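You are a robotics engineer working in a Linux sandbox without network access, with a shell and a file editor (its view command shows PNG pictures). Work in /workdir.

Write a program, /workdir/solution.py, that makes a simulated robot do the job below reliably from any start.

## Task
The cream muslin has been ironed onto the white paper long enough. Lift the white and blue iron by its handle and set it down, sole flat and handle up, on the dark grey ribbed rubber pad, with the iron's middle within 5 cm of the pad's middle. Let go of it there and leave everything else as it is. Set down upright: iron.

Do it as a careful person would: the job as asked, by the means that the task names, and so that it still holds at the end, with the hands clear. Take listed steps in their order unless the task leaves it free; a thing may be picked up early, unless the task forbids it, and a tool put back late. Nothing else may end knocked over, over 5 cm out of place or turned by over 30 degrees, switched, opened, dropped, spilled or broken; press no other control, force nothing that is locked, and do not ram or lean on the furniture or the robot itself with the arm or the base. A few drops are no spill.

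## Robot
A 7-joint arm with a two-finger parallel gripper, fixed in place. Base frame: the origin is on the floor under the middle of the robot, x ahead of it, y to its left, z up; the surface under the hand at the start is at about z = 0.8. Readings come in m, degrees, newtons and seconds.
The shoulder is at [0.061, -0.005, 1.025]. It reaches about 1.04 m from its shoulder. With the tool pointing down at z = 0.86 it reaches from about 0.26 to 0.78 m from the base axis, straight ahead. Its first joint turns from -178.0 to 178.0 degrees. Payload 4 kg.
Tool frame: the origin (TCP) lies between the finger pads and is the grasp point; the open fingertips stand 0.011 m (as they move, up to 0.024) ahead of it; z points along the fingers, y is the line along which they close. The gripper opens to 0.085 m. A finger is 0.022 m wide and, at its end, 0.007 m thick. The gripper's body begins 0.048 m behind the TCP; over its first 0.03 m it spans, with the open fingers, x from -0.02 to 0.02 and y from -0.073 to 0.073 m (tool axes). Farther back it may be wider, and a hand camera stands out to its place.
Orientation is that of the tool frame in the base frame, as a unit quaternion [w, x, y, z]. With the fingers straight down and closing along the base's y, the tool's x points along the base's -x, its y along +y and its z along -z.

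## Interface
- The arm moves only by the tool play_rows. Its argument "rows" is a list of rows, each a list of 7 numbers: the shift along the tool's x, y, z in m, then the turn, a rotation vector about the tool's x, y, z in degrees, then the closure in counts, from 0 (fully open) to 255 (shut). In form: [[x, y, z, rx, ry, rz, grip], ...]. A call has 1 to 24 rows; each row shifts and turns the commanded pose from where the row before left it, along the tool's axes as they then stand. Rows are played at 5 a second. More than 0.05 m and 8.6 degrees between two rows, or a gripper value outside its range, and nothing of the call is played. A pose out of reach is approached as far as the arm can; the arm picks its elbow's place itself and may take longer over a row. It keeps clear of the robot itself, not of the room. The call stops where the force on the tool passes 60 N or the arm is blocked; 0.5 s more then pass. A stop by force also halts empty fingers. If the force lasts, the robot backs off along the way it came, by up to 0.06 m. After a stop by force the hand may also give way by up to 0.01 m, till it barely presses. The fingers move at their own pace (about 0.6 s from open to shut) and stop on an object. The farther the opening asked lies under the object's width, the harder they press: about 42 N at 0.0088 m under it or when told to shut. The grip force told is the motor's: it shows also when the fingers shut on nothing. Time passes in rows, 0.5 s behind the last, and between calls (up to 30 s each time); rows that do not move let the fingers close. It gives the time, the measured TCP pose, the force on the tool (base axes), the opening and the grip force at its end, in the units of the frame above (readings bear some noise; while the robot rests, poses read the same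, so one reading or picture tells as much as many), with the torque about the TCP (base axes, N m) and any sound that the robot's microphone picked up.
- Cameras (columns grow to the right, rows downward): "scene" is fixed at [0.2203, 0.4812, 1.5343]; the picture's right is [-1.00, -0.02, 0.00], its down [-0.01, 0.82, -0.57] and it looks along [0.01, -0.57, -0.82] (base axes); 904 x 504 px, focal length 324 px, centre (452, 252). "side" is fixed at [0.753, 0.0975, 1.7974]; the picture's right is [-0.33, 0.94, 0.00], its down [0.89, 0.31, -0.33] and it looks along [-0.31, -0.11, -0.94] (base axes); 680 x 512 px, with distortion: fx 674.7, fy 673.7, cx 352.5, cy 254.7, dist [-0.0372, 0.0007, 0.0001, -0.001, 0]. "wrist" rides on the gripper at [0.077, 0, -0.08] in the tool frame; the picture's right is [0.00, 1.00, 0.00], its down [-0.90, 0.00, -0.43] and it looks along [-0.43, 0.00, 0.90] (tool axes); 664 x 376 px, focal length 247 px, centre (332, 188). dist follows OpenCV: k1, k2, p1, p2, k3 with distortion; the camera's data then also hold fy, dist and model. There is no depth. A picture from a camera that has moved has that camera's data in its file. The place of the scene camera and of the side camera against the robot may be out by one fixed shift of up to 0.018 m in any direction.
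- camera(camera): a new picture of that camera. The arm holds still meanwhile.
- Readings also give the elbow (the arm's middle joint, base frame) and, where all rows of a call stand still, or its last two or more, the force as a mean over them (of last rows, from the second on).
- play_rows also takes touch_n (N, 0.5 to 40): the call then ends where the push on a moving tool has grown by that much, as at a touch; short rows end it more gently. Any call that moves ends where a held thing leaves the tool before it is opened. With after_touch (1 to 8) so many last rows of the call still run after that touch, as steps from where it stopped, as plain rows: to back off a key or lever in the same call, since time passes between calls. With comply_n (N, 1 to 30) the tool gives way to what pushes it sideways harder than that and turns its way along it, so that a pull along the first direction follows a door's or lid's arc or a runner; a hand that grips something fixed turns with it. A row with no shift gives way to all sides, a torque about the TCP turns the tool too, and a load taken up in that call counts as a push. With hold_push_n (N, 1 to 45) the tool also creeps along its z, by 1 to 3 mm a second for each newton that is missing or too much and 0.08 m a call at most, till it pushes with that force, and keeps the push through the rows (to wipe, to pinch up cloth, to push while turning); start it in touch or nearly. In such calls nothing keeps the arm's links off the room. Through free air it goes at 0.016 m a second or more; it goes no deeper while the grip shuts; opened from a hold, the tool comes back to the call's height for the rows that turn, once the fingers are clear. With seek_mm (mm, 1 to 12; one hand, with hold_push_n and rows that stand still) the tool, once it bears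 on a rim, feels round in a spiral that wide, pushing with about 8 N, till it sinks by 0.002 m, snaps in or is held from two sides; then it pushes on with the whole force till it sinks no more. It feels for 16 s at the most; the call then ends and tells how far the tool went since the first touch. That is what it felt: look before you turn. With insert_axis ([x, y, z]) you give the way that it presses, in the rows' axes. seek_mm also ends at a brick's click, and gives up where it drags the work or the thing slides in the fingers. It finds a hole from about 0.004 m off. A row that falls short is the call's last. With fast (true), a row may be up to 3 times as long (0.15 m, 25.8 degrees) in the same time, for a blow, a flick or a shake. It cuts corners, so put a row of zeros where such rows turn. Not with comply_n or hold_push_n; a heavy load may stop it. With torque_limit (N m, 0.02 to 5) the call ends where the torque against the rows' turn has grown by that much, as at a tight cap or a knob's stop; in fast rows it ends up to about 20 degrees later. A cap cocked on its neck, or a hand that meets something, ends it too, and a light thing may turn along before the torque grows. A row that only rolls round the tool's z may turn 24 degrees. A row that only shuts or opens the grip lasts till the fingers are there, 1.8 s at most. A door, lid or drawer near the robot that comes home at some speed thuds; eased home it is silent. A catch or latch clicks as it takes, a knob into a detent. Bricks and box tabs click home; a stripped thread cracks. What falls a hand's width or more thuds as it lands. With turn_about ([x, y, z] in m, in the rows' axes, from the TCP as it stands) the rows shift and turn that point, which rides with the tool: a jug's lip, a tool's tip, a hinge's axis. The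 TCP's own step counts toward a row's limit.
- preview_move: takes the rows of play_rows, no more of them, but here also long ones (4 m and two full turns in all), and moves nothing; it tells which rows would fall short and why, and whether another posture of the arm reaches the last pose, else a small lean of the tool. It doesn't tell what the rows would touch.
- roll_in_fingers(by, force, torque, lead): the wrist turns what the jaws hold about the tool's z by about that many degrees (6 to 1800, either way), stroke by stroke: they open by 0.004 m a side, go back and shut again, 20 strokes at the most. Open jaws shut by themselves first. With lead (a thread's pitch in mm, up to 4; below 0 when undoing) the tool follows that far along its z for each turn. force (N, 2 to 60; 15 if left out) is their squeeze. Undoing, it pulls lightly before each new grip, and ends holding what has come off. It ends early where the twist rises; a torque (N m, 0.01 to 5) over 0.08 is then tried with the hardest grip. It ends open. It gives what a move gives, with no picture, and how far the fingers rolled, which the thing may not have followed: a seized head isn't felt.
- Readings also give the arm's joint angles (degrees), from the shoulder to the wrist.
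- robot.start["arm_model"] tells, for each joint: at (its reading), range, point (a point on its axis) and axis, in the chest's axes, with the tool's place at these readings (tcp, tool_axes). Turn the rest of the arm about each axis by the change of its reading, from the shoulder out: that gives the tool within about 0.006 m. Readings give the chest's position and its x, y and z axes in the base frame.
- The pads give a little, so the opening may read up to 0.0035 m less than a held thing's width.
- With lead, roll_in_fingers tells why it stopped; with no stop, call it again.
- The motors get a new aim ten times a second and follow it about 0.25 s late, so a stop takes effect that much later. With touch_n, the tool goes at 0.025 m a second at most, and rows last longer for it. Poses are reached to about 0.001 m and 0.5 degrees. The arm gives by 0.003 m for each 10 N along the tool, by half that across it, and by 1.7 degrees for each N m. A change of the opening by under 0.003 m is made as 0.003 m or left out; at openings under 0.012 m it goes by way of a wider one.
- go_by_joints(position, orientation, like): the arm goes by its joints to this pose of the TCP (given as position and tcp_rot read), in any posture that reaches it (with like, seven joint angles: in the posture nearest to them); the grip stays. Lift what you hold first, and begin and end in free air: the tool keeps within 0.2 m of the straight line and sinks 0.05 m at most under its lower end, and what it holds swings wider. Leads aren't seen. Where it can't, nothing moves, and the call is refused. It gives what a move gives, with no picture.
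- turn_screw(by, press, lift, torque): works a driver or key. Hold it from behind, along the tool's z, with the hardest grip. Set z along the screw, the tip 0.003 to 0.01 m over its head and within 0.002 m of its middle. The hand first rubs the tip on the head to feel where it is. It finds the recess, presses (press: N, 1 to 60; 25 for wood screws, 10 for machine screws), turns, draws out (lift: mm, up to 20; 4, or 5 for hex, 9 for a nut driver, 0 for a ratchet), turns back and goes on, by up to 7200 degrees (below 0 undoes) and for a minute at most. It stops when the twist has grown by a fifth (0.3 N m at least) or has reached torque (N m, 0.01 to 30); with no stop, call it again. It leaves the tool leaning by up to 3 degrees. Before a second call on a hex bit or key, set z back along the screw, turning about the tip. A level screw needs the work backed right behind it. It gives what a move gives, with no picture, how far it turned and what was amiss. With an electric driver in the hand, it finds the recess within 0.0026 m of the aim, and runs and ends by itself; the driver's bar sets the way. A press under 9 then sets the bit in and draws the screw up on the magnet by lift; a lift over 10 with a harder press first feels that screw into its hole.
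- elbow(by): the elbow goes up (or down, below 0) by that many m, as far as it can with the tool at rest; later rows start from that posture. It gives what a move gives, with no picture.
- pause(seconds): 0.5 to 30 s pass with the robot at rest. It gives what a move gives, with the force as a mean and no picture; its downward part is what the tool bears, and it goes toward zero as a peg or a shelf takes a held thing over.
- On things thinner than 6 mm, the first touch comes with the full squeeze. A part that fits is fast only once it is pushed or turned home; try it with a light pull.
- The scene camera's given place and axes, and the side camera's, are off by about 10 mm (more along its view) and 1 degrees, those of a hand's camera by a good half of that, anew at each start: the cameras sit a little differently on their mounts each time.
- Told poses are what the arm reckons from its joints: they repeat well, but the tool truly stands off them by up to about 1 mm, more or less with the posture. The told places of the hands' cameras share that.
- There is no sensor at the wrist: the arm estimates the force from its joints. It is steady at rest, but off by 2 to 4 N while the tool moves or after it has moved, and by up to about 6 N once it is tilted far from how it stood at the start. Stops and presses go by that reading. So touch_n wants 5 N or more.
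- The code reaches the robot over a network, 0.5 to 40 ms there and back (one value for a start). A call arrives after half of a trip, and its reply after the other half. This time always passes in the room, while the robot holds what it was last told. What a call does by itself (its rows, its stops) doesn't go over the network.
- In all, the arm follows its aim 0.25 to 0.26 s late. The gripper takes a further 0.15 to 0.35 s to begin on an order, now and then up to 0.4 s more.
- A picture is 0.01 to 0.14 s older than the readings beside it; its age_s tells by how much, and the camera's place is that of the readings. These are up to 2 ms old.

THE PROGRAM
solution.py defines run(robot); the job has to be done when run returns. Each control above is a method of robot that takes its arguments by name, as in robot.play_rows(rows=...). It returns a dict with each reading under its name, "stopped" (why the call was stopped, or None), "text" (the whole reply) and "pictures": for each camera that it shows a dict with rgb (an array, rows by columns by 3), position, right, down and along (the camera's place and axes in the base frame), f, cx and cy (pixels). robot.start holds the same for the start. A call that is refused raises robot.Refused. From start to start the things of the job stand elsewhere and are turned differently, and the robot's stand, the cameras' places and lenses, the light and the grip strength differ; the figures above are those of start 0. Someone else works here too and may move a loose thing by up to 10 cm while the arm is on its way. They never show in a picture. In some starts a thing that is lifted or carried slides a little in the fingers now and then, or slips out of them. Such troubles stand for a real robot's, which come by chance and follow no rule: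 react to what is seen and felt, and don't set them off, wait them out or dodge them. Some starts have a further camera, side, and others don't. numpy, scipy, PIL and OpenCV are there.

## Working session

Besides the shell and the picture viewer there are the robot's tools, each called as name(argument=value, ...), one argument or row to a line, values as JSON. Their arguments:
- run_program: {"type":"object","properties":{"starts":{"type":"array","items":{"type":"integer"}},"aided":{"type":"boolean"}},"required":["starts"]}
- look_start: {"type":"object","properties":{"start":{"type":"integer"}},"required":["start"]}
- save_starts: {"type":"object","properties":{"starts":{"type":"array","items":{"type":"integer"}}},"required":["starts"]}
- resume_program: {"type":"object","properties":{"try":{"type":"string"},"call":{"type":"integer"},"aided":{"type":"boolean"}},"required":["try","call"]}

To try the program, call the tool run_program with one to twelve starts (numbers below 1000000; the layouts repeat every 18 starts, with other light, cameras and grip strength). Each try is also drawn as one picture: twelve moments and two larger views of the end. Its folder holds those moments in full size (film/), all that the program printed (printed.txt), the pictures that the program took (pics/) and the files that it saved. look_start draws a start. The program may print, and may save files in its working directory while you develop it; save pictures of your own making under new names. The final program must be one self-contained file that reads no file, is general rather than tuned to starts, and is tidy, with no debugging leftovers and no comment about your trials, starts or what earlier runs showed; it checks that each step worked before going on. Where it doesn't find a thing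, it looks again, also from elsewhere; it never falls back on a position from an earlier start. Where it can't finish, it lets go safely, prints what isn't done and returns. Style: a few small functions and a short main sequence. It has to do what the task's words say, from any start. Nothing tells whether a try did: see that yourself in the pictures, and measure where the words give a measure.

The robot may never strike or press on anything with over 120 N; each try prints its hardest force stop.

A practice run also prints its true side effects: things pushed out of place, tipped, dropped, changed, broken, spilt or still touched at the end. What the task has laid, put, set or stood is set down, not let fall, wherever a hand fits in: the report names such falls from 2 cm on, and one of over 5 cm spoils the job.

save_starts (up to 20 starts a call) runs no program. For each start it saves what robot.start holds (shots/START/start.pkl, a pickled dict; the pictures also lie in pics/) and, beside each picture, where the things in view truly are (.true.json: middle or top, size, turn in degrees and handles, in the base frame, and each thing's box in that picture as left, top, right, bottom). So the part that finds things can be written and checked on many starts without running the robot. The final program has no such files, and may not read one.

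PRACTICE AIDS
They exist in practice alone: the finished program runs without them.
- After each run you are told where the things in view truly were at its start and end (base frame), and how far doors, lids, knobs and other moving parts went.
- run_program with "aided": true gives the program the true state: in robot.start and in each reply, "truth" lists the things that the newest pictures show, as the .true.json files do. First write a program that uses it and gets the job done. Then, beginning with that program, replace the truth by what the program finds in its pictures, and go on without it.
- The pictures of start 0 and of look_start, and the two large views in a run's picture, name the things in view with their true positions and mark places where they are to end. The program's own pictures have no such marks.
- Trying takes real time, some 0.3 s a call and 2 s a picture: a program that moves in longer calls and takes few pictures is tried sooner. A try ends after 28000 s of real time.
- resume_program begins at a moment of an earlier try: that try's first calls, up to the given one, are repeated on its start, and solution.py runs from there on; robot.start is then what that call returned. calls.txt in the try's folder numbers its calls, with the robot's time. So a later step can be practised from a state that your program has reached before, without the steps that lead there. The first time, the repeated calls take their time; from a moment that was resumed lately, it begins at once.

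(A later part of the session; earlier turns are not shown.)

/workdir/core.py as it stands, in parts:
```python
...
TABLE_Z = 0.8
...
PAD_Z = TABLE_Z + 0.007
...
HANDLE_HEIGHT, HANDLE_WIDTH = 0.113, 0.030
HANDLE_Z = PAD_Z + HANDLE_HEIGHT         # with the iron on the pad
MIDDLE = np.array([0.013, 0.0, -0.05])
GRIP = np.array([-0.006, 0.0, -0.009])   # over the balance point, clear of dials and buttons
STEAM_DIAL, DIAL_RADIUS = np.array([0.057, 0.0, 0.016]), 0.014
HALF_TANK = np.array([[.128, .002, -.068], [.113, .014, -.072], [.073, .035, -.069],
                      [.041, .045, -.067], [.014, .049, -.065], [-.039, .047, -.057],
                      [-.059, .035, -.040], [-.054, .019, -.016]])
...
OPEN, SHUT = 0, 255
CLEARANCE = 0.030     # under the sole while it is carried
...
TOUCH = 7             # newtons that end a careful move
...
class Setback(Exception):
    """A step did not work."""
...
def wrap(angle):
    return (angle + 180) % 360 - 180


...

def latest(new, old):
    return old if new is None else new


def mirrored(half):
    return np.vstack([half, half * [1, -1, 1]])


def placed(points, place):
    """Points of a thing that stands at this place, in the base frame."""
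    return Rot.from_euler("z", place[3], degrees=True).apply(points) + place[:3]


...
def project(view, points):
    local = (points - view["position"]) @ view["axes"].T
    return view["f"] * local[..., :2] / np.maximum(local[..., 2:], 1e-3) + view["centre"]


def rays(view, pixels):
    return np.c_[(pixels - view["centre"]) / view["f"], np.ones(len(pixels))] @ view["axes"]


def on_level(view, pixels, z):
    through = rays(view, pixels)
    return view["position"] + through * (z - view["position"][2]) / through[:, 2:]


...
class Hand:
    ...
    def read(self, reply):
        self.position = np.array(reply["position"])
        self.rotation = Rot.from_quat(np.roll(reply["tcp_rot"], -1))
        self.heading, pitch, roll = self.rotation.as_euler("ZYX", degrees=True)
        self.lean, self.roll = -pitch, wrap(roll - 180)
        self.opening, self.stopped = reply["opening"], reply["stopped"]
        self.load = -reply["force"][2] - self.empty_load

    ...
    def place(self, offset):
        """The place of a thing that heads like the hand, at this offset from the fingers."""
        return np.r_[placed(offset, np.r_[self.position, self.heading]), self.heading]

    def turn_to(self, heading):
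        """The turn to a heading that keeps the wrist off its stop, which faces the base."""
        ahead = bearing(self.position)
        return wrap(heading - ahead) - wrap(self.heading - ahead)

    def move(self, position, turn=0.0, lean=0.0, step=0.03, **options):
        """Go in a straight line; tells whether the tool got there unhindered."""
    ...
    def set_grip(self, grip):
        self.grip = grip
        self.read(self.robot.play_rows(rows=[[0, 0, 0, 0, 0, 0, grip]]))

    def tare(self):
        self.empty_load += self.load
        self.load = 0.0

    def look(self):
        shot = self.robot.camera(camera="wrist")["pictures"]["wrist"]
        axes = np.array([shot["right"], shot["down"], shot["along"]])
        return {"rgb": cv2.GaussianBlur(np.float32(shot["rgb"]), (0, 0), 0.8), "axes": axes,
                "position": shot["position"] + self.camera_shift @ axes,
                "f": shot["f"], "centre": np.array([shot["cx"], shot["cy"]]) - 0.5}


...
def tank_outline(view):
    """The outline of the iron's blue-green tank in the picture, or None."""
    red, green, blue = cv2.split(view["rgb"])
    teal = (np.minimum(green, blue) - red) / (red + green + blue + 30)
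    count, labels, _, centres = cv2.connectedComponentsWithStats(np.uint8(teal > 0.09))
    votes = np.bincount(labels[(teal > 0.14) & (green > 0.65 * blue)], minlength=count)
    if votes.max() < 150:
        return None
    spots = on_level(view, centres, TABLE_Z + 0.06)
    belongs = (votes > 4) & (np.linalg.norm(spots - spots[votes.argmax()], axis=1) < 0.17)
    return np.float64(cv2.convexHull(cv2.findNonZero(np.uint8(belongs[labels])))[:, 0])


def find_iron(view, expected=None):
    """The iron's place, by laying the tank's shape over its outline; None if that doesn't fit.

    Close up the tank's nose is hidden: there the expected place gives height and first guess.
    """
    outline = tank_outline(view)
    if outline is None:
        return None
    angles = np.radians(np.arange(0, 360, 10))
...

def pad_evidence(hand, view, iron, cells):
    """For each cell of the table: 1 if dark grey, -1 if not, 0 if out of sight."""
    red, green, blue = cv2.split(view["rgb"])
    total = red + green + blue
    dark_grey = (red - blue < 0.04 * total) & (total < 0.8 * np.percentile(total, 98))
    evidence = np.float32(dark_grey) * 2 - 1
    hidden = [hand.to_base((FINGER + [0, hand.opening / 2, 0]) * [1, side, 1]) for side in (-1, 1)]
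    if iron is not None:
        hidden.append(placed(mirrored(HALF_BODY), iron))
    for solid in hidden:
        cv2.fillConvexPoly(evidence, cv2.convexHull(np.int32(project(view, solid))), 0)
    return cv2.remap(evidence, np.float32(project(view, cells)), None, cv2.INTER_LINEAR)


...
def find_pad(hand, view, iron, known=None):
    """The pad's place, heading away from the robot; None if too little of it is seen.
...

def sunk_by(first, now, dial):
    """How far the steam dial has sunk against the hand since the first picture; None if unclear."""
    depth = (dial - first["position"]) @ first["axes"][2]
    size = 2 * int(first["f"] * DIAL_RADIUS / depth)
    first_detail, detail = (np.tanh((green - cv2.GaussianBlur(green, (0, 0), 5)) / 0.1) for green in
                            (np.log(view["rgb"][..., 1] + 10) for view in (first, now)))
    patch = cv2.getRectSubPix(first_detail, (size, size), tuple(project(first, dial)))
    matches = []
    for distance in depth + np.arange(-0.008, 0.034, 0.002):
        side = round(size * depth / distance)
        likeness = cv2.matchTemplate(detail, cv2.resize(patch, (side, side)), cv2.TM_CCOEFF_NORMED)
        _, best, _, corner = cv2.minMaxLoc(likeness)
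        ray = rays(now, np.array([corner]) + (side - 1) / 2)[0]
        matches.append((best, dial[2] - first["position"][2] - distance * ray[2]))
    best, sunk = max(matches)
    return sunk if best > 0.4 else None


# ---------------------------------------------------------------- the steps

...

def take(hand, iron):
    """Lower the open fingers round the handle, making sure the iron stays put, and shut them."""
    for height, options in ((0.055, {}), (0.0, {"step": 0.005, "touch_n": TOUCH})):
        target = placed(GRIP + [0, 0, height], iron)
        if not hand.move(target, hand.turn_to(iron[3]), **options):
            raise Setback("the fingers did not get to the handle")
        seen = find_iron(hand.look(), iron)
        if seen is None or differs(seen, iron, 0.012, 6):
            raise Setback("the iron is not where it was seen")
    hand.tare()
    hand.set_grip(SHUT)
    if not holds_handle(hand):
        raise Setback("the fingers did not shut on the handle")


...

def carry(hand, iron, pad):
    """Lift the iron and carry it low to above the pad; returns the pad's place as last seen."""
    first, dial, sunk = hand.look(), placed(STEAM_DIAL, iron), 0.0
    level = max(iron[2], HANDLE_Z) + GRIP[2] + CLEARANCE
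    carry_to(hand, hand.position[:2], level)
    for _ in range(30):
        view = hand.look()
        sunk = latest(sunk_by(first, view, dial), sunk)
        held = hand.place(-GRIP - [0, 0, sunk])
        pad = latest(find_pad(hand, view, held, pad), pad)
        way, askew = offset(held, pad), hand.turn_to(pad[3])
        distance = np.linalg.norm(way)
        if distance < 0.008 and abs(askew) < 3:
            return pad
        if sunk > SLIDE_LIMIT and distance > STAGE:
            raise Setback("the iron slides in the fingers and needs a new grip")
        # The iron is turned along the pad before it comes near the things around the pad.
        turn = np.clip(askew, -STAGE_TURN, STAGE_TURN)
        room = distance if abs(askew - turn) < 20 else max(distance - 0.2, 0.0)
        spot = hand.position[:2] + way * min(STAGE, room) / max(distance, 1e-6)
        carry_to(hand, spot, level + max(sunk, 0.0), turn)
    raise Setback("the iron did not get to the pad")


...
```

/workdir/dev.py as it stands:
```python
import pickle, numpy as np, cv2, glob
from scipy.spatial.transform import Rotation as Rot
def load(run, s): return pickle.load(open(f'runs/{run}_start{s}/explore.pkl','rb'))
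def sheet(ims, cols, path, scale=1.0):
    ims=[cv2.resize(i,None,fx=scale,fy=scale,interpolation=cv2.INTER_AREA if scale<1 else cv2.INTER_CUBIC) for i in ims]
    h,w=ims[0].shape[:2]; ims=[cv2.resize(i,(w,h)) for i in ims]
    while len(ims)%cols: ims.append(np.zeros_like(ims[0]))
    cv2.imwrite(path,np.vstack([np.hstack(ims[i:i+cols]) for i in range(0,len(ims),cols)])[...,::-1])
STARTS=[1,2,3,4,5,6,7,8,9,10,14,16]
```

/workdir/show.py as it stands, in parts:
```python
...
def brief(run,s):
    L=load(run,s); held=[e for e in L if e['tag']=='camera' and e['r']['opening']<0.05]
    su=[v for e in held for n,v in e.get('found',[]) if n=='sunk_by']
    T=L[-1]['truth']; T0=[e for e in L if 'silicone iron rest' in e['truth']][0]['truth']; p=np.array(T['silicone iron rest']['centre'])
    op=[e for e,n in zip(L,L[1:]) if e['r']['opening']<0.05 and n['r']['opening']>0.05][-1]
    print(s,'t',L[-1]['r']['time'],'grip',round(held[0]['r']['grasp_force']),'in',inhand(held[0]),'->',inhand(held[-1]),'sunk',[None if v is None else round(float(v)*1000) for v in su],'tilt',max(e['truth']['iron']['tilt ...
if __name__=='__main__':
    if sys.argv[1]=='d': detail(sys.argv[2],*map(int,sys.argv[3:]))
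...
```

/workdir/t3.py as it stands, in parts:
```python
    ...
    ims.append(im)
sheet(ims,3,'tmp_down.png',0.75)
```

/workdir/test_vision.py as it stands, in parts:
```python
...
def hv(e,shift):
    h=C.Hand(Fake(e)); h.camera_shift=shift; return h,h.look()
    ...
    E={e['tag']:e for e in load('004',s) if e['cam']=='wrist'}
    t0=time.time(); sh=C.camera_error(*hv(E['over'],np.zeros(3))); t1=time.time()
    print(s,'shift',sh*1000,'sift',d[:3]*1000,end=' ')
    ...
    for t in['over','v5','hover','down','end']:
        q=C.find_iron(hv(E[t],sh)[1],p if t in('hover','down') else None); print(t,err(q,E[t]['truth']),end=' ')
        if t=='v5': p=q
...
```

```bash
cd /workdir && python3 show.py d 006 21 2 16; echo; python3 show.py d 006 18 10 46; echo; python3 show.py d 006 12 12 30
cat > t5.py <<'E'
from test_vision import *
def draw(run,s,i,p=None):
    L=load(run,s); sh=[v for e in L for n,v in e.get('found',[]) if n=='camera_error'][0]
    e=L[i]; v=hv(e,sh)[1]; o=C.tank_outline(v); im=np.uint8(v['rgb']).copy(); T=e['truth']['iron']; p=np.r_[T['handles'][0],T['yaw']]
    if o is not None: cv2.polylines(im,[np.int32(o)],True,(255,0,0),1)
    cv2.polylines(im,[cv2.convexHull(np.int32(C.project(v,C.placed(C.mirrored(C.HALF_TANK),p))))],True,(255,255,0),1)
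    cv2.putText(im,f'{s}:{i}',(5,20),0,0.7,(255,0,0),2)
    return im
def fails(run,s):
    L=load(run,s); return [i for i,e in enumerate(L) if e['tag']=='camera' and any(n=='find_iron' for n,v in e.get('found',[]))]
if __name__=='__main__':
    sheet([draw('006',21,i) for i in fails('006',21)[2:5]]+[draw('006',18,i) for i in fails('006',18)[5:8]],3,'tmp_down.png',0.75)
E
python3 t5.py
```

```text
2 8.4 [ 520.    0. 1160.] Fz -2.0 op 0.0852  | iron [0.607, 0.212, 0.88] -102.0 tilt 0 foot 0.817 [   7. -225.  248.]
    3 cam [('camera_error', [2.0, 1.0, 14.0])]
    4 cam [('find_iron', [607.0, 227.0, 927.0, -103.0]), ('find_pad', [599.0, -218.0, 807.0, 0.0])]
    5 cam [('find_iron', [607.0, 227.0, 927.0, -103.0])]
6 13.4 [ 601.  193. 1026.] Fz -0.9 op 0.0852  | iron [0.607, 0.212, 0.88] -102.0 tilt 0 foot 0.817 [-50.  -2.  89.]
    7 cam [('find_iron', [612.0, 227.0, 930.0, -102.0])]
8 14.6 [613. 233. 977.] Fz -0.1 op 0.0852  | iron [0.607, 0.212, 0.88] -102.0 tilt 0 foot 0.817 [ 9.  1. 47.]
    9 cam [('find_iron', [612.0, 226.0, 930.0, -102.0])]
10 17.6 [613. 234. 921.] Fz 0.5 op 0.0852  | iron [0.607, 0.212, 0.88] -102.0 tilt 0 foot 0.817 [ 9.  1. -9.]
    11 cam [('find_iron', [608.0, 213.0, 930.0, -102.0])]
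12 19.1 [ 613.  233. 1010.] Fz -2.5 op 0.0852  | iron [0.607, 0.212, 0.88] -102.0 tilt 0 foot 0.817 [ 9.  1. 80.]
13 20.1 [ 604.  194. 1020.] Fz -0.1 op 0.0852  | iron [0.607, 0.212, 0.88] -102.0 tilt 0 foot 0.817 [-47.   2.  84.]
    14 cam [('find_iron', [611.0, 227.0, 928.0, -103.0])]
15 21.3 [612. 233. 974.] Fz -0.8 op 0.0852  | iron [0.607, 0.212, 0.88] -102.0 tilt 0 foot 0.817 [ 8. -0. 44.]

10 18.9 [610. 232. 920.] Fz 1.0 op 0.0851  | iron [0.607, 0.212, 0.88] -103.0 tilt 0 foot 0.817 [  7.  -1. -11.]
    11 cam [('find_iron', [607.0, 220.0, 929.0, -103.0])]
12 20.3 [610. 232. 919.] Fz 0.7 op 0.0301  | iron [0.606, 0.212, 0.88] -103.0 tilt 0 foot 0.817 [  7.  -0. -11.]
    13 cam []
14 22.0 [610. 232. 951.] Fz -10.7 op 0.0295  | iron [0.606, 0.212, 0.912] -103.0 tilt 0 foot 0.848 [  7.  -0. -11.]
    15 cam [('sunk_by', 0.0), ('find_pad', None)]
16 23.9 [610. 172. 951.] Fz -11.4 op 0.0292  | iron [0.615, 0.153, 0.906] -77.0 tilt 1 foot 0.839 [ 7.  0. -5.]
    17 cam [('sunk_by', 7.0), ('find_pad', None)]
18 25.6 [609. 112. 958.] Fz -13.4 op 0.0292  | iron [0.621, 0.099, 0.906] -51.0 tilt 3 foot 0.834 [ 7. -0.  0.]
    19 cam [('sunk_by', 12.0), ('find_pad', None)]
20 27.6 [605.  52. 963.] Fz -10.8 op 0.0292  | iron [0.622, 0.045, 0.911] -25.0 tilt 3 foot 0.84 [ 7. -0.  1.]
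    21 cam [('sunk_by', 12.0), ('find_pad', [604.0, -222.0, 807.0, 0.0])]
22 29.4 [601.  -8. 963.] Fz -12.7 op 0.0292  | iron [0.62, -0.007, 0.912] 0.0 tilt 3 foot 0.841 [8. 0. 1.]
    23 cam [('sunk_by', 12.0), ('find_pad', [604.0, -222.0, 807.0, 0.0])]
24 30.9 [597. -68. 964.] Fz -11.1 op 0.0295  | iron [0.617, -0.064, 0.907] 0.0 tilt 5 foot 0.834 [8. 0. 7.]
    25 cam [('sunk_by', 19.0), ('find_pad', [604.0, -222.0, 807.0, 0.0])]
26 33.7 [597. -67. 933.] Fz -12.1 op 0.0295 stopped in row 10: the force on the tool changed by as much  | iron [0.618, -0.063, 0.877] 1.0 tilt 5 foot 0.807 [ 7. -0.  7.]
27 35.2 [597. -68. 932.] Fz -9.7 op 0.0295  | iron [0.618, -0.064, 0.876] 0.0 tilt 5 foot 0.808 [8. 0. 6.]
28 35.9 [597. -68. 932.] Fz -5.5 op 0.0295  | iron [0.618, -0.064, 0.876] 0.0 tilt 5 foot 0.808 [8. 0. 7.]
29 36.6 [597. -68. 932.] Fz -0.4 op 0.0295  | iron [0.618, -0.064, 0.875] 0.0 tilt 5 foot 0.807 [ 8. -0.  7.]
30 39.2 [597. -69. 932.] Fz 0.5 op 0.0851  | iron [0.618, -0.066, 0.873] -1.0 tilt 8 foot 0.802 [7. 3. 9.]
31 40.5 [ 597.  -67. 1006.] Fz -0.2 op 0.0851  | iron [0.618, -0.066, 0.873] -1.0 tilt 8 foot 0.802 [ 8.  5. 83.]
32 41.5 [ 639.  -67. 1019.] Fz 2.3 op 0.0851  | iron [0.618, -0.066, 0.873] -1.0 tilt 8 foot 0.802 [-51.   4.  89.]
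    33 cam [('find_iron', [604.0, -63.0, 923.0, -0.0])]
34 42.7 [597. -64. 969.] Fz -0.1 op 0.0851  | iron [0.618, -0.066, 0.873] -1.0 tilt 8 foot 0.802 [ 7.  8. 46.]
    35 cam [('find_iron', [605.0, -62.0, 922.0, 1.0])]
36 45.7 [599. -63. 912.] Fz 0.4 op 0.0851  | iron [0.618, -0.066, 0.873] -1.0 tilt 8 foot 0.802 [  5.   9. -11.]
    37 cam [('find_iron', None)]
38 47.3 [ 599.  -62. 1011.] Fz -0.4 op 0.0851  | iron [0.618, -0.066, 0.873] -1.0 tilt 8 foot 0.802 [ 5.  9. 88.]
39 48.2 [ 640.  -63. 1019.] Fz 0.2 op 0.0851  | iron [0.618, -0.066, 0.873] -1.0 tilt 8 foot 0.802 [-52.  10.  89.]
    40 cam [('find_iron', [604.0, -63.0, 922.0, -0.0])]
41 49.4 [598. -63. 968.] Fz -0.8 op 0.0851  | iron [0.618, -0.066, 0.873] -1.0 tilt 8 foot 0.802 [ 6.  9. 46.]
    42 cam [('find_iron', [605.0, -62.0, 922.0, 1.0])]
43 52.4 [599. -63. 913.] Fz 0.1 op 0.0851  | iron [0.618, -0.066, 0.873] -1.0 tilt 8 foot 0.802 [  5.   9. -10.]
    44 cam [('find_iron', None)]
45 54.0 [ 598.  -63. 1011.] Fz 0.8 op 0.0851  | iron [0.618, -0.066, 0.873] -1.0 tilt 8 foot 0.802 [ 6.  9. 88.]

12 19.5 [611. 183. 921.] Fz -0.2 op 0.029  | iron [0.606, 0.162, 0.88] -102.0 tilt 0 foot 0.817 [ 8. -0. -9.]
    13 cam []
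14 21.1 [611. 183. 950.] Fz -11.0 op 0.029  | iron [0.607, 0.162, 0.91] -102.0 tilt 0 foot 0.846 [  8.  -1. -10.]
    15 cam [('sunk_by', -0.0), ('find_pad', None)]
16 23.0 [609. 123. 950.] Fz -11.5 op 0.029  | iron [0.614, 0.102, 0.91] -77.0 tilt 0 foot 0.846 [ 8. -0. -9.]
    17 cam [('sunk_by', 0.0), ('find_pad', None)]
18 24.8 [606.  63. 951.] Fz -10.3 op 0.029  | iron [0.62, 0.047, 0.908] -50.0 tilt 1 foot 0.844 [ 8.  0. -7.]
    19 cam [('sunk_by', 3.0), ('find_pad', None)]
20 26.6 [604.   2. 958.] Fz 1.7 op 0.0301  | iron [0.618, -0.004, 0.88] -28.0 tilt 0 foot 0.816 [ 2. -1. 28.]
21 29.9 [603.   4. 956.] Fz 1.6 op 0.0851  | iron [0.619, -0.003, 0.88] -27.0 tilt 0 foot 0.816 [ 4. -1. 26.]
22 31.1 [ 602.    3. 1007.] Fz -0.5 op 0.0851  | iron [0.619, -0.003, 0.88] -27.0 tilt 0 foot 0.816 [ 4. -2. 77.]
23 32.0 [ 640.  -13. 1020.] Fz 0.0 op 0.0851  | iron [0.619, -0.003, 0.88] -27.0 tilt 0 foot 0.816 [-52.  -1.  83.]
    24 cam [('find_iron', [605.0, 5.0, 929.0, -27.0])]
25 33.2 [599.   7. 974.] Fz 0.9 op 0.0851  | iron [0.619, -0.003, 0.88] -27.0 tilt 0 foot 0.816 [ 9.  0. 44.]
    26 cam [('find_iron', [606.0, 5.0, 928.0, -27.0])]
27 36.0 [600.   8. 918.] Fz 0.0 op 0.0851  | iron [0.619, -0.003, 0.88] -27.0 tilt 0 foot 0.816 [  9.   2. -12.]
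    28 cam [('find_iron', [609.0, 3.0, 928.0, -29.0])]
29 38.0 [600.   8. 918.] Fz 0.0 op 0.0297  | iron [0.62, -0.002, 0.88] -28.0 tilt 0 foot 0.816 [  8.   1. -11.]
```

View /workdir/tmp_down.png

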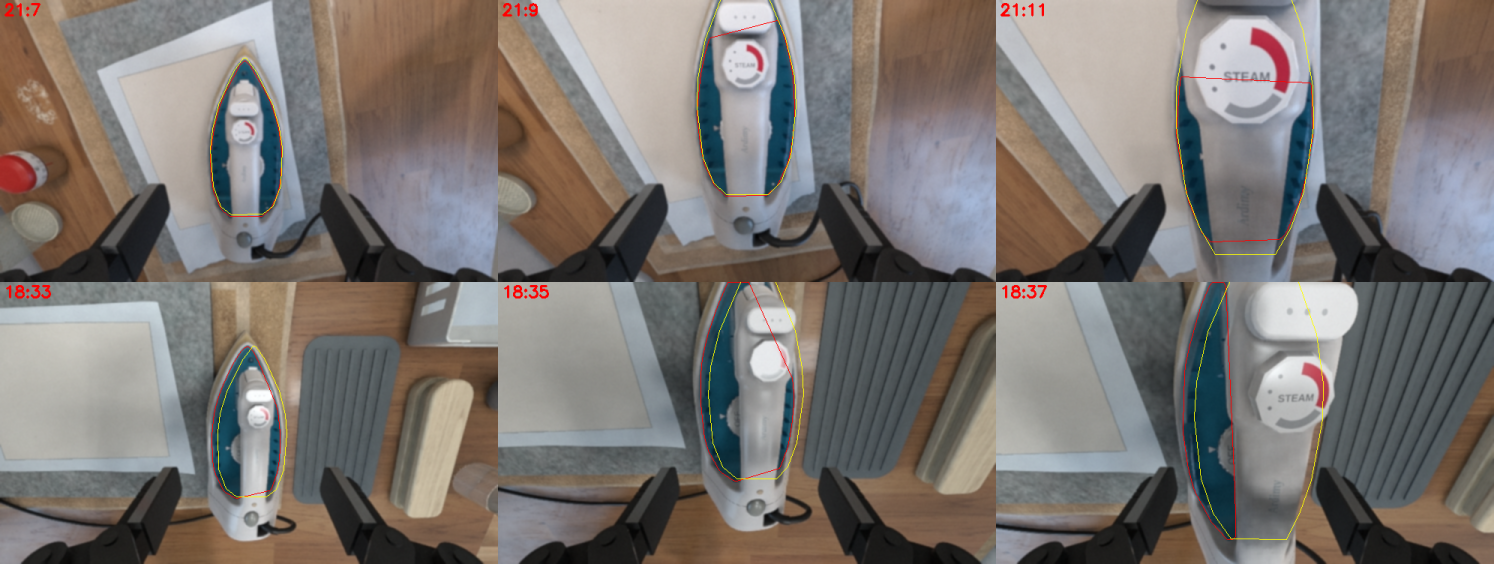

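```bash
cd /workdir && python3 - <<'E'
s=open('core.py').read()
a=s.index("def find_iron(view"); b=s.index("def pad_evidence")
s=s[:a]+'''def find_iron(view):
    """The iron's place, by laying the tank's shape over its outline; None if that doesn't fit."""
    outline = tank_outline(view)
    if outline is None:
        return None
    angles = np.radians(np.arange(0, 360, 10))
    directions = np.array([np.cos(angles), np.sin(angles)])
    reach = outline @ directions
    extremes = outline[reach.argmax(axis=0)]
    uncut = ((extremes > 2) & (extremes < np.array(view["rgb"].shape[1::-1]) - 3)).all(axis=1)
    if uncut.mean() < 0.4:
        return None
    mm_per_pixel = 1000 * (view["position"][2] - TANK_Z) / view["f"]

    def misfit(place):
        model = project(view, placed(mirrored(HALF_TANK), place)) @ directions
        return (model.max(axis=0) - reach.max(axis=0) - 0.5)[uncut] * mm_per_pixel

    x, y, _ = on_level(view, outline, TANK_Z).mean(axis=0)
    leeway = np.array([np.inf, np.inf, 0.025, np.inf])
    guesses = np.array([[x, y, HANDLE_Z, heading] for heading in range(0, 360, 90)])
    fit = min((least_squares(misfit, guess, bounds=(guess - leeway, guess + leeway),
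                             loss="soft_l1", x_scale=[0.01, 0.01, 0.01, 5]) for guess in guesses),
              key=lambda result: result.cost)
    return np.r_[fit.x[:3], wrap(fit.x[3])] if np.abs(fit.fun).mean() < 4 else None


def fine_detail(view):
    green = np.log(view["rgb"][..., 1] + 10)
    return np.tanh((green - cv2.GaussianBlur(green, (0, 0), 5)) / 0.1)


def dial_patch(view, iron):
    """The steam dial's looks, cut out of a picture of the iron at this place."""
    dial = placed(STEAM_DIAL, iron)
    size = round(view["f"] * DIAL_WIDTH / depth(view, dial))
    return cv2.getRectSubPix(fine_detail(view), (size, size), tuple(project(view, dial)))


def dial_shift(view, iron, patch):
    """How far the steam dial is off from where the iron's place puts it; None if it isn't seen."""
    dial, detail, matches = placed(STEAM_DIAL, iron), fine_detail(view), []
    for distance in depth(view, dial) + np.arange(-0.008, 0.034, 0.002):
        size = round(view["f"] * DIAL_WIDTH / distance)
        likeness = cv2.matchTemplate(detail, cv2.resize(patch, (size, size)), cv2.TM_CCOEFF_NORMED)
        _, best, _, corner = cv2.minMaxLoc(likeness)
        ray = rays(view, np.array([corner]) + (size - 1) / 2)[0]
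        matches.append((best, view["position"] + distance * ray - dial))
    best, shift = max(matches, key=lambda match: match[0])
    return shift if best > 0.4 else None


'''+s[b:]
a=s.index("def sunk_by("); b=s.index("# ---------------------------------------------------------------- the steps")
s=s[:a]+s[b:]
s=s.replace("STEAM_DIAL, DIAL_RADIUS = np.array([0.057, 0.0, 0.016]), 0.014","STEAM_DIAL, DIAL_WIDTH = np.array([0.057, 0.0, 0.016]), 0.028")
s=s.replace("on_level(view, centres, TABLE_Z + 0.06)","on_level(view, centres, TANK_Z)")
s=s.replace('''HANDLE_Z = PAD_Z + HANDLE_HEIGHT         # with the iron on the pad
''','''HANDLE_Z, TANK_Z = PAD_Z + HANDLE_HEIGHT, PAD_Z + 0.053   # with the iron on the pad
''')
s=s.replace('''def rays(view, pixels):''','''def depth(view, point):
    return (point - view["position"]) @ view["axes"][2]


def rays(view, pixels):''')
a=s.index("def take(hand"); b=s.index("    hand.tare()\n    hand.set_grip(SHUT)")
s=s[:a]+'''def take(hand, iron, view):
    """Lower the open fingers round the handle of the iron that the view shows, and shut them."""
    if not hand.move(placed(GRIP + [0, 0, 0.05], iron), hand.turn_to(iron[3])):
        raise Setback("the hand did not get over the handle")
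    shift = dial_shift(hand.look(), iron, dial_patch(view, iron))
    if shift is None or np.linalg.norm(shift[:2]) > 0.012:
        raise Setback("the iron is no longer where it was seen")
    if not hand.move(placed(GRIP, iron), step=0.005, touch_n=TOUCH):
        raise Setback("the fingers did not get round the handle")
'''+s[b:]
s=s.replace("take(hand, iron)\n            pad = carry(hand, iron, pad)","take(hand, iron, view)\n            pad = carry(hand, pad)")
s=s.replace('''def carry(hand, iron, pad):''','def carry(hand, pad):')
s=s.replace('''    first, dial, sunk = hand.look(), placed(STEAM_DIAL, iron), 0.0
    level = max(iron[2], HANDLE_Z) + GRIP[2] + CLEARANCE
''','''    patch, sunk = dial_patch(hand.look(), hand.place(-GRIP)), 0.0
    level = max(hand.position[2], HANDLE_Z + GRIP[2]) + CLEARANCE
''')
s=s.replace('''        sunk = latest(sunk_by(first, view, dial), sunk)
''','''        shift = dial_shift(view, hand.place(-GRIP), patch)
        sunk = sunk if shift is None else max(-shift[2], 0.0)
''').replace("level + max(sunk, 0.0), turn","level + sunk, turn")
s=s.replace('''        pad = latest(find_pad(hand, view, held, pad), pad)
''','''        seen = find_pad(hand, view, held, pad)
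        pad = pad if seen is None else seen
''').replace('''def latest(new, old):
    return old if new is None else new


''','')
open('core.py','w').write(s)
d=open('devwrap.py').read().replace("'sunk_by'","'dial_shift'"); open('devwrap.py','w').write(d)
d=open('show.py').read().replace("su=[v for e in held for n,v in e.get('found',[]) if n=='sunk_by']","su=[None if v is None else -v[2] for e in held for n,v in e.get('found',[]) if n=='dial_shift']"); open('show.py','w').write(d)
E
cat > t6.py <<'E'
from test_vision import *
import re
src=open('core.py').read().replace("return shift if best > 0.4 else None","return np.r_[shift*1000,best*100].round()")
G={}; exec(src,G)
for d in sorted(glob.glob('runs/00[56]_start*')):
    run,s=re.match(r'runs/(\d+)_start(\d+)',d).groups(); L=load(run,s)
    sh=[v for e in L for n,v in e.get('found',[]) if n=='camera_error'][0]
    print(s,(sh*1000).round(),end=' ')
    for i,e in enumerate(L[:45]):
        if e['tag']=='camera' and abs(hv(e,sh)[0].lean-10)<2 and i+2<len(L) and L[i+2]['tag']=='camera' and not (s=='21' and i>10):
            v=hv(e,sh)[1]; p=C.find_iron(v); pa=C.dial_patch(v,p)
            print('hover',G['dial_shift'](hv(L[i+2],sh)[1],p,pa),'wrong',G['dial_shift'](hv(L[3],sh)[1],p+[0,0,0.1,0],pa)[3],end=' ')
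    held=[e for e in L if e['tag']=='camera' and e['r']['opening']<0.05]
    if held:
        h,v=hv(held[0],sh); pa=C.dial_patch(v,h.place(-C.GRIP))
        for e in held[1::4]:
            h,v=hv(e,sh); print(G['dial_shift'](v,h.place(-C.GRIP),pa)[2:],end='')
    print()
E
python3 t6.py
```

```text
10 [-6.  5.  5.] hover [ 1. -1.  6. 80.] wrong 49.0 [-0. 97.][ 1. 83.][ 1. 81.]
14 [ -8.   1. -26.] hover [-1. -1.  4. 80.] wrong 51.0 [-7. 89.][-9. 77.][-9. 72.]
2 [ 1.  4. -8.] hover [-1. -2.  6. 76.] wrong 55.0 [-0. 98.][-3. 74.][-3. 80.]
9 [4. 0. 0.] hover [ 1. -1.  4. 78.] wrong 53.0 [-0. 98.][ 0. 86.][ 0. 85.]
11 [-1. -5. -3.] hover [-0. -1.  4. 79.] wrong 52.0 [-0. 96.][-7. 80.][-7. 73.]
12 [-8.  0. -1.] hover [-0. -2.  8. 75.] wrong 51.0 hover [ 2. -1.  6. 73.] wrong 49.0 [-0. 97.][ 2. 87.][-6. 79.]
13 [-6. -4.  3.] hover [ 0. -2.  4. 73.] wrong 46.0 [-0. 99.][-13.  71.][-13.  65.]
15 [ 1. -2. -6.] hover [ 0. -1.  4. 82.] wrong 52.0 [ 0. 96.][ 0. 84.][ 0. 86.]
17 [ 1. -8. -7.] hover [-1. -0.  2. 82.] wrong 49.0 [-0. 96.][ 0. 86.][ 0. 88.]
18 [ 0. -3.  5.] hover [-0. -1.  6. 78.] wrong 53.0 hover [ 1.  0.  6. 75.] wrong 72.0 hover [ 1. -0.  4. 73.] wrong 70.0 [-0. 98.][-13.  72.]
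19 [ 0. -6. -5.] hover [-0. -2.  4. 80.] wrong 51.0 [-0. 95.][ 0. 85.][ 0. 88.]
20 [ 2. -0. -2.] hover [-0. -0.  4. 82.] wrong 54.0 [-0. 96.][-1. 82.][-1. 82.]
21 [ 2.  1. 14.] hover [-1. -2.  6. 71.] wrong 48.0 
22 [-0. -0.  1.] hover [-0. -1.  4. 80.] wrong 52.0 [-0. 96.][-12.  75.][-10.  69.]
23 [-2.  2. -3.] hover [-1. -2.  8. 79.] wrong 56.0 [ 0. 97.][-1. 86.][ 1. 87.]
24 [-8. -3. -9.] hover [ 1. -1.  2. 85.] wrong 55.0 [-0. 96.][-3. 79.][-4. 80.]
```

```bash
cd /workdir && awk 'length>100{print FILENAME": "FNR": "length}' core.py; cat core.py devwrap.py > solution.py
```

```text
(no output)
```

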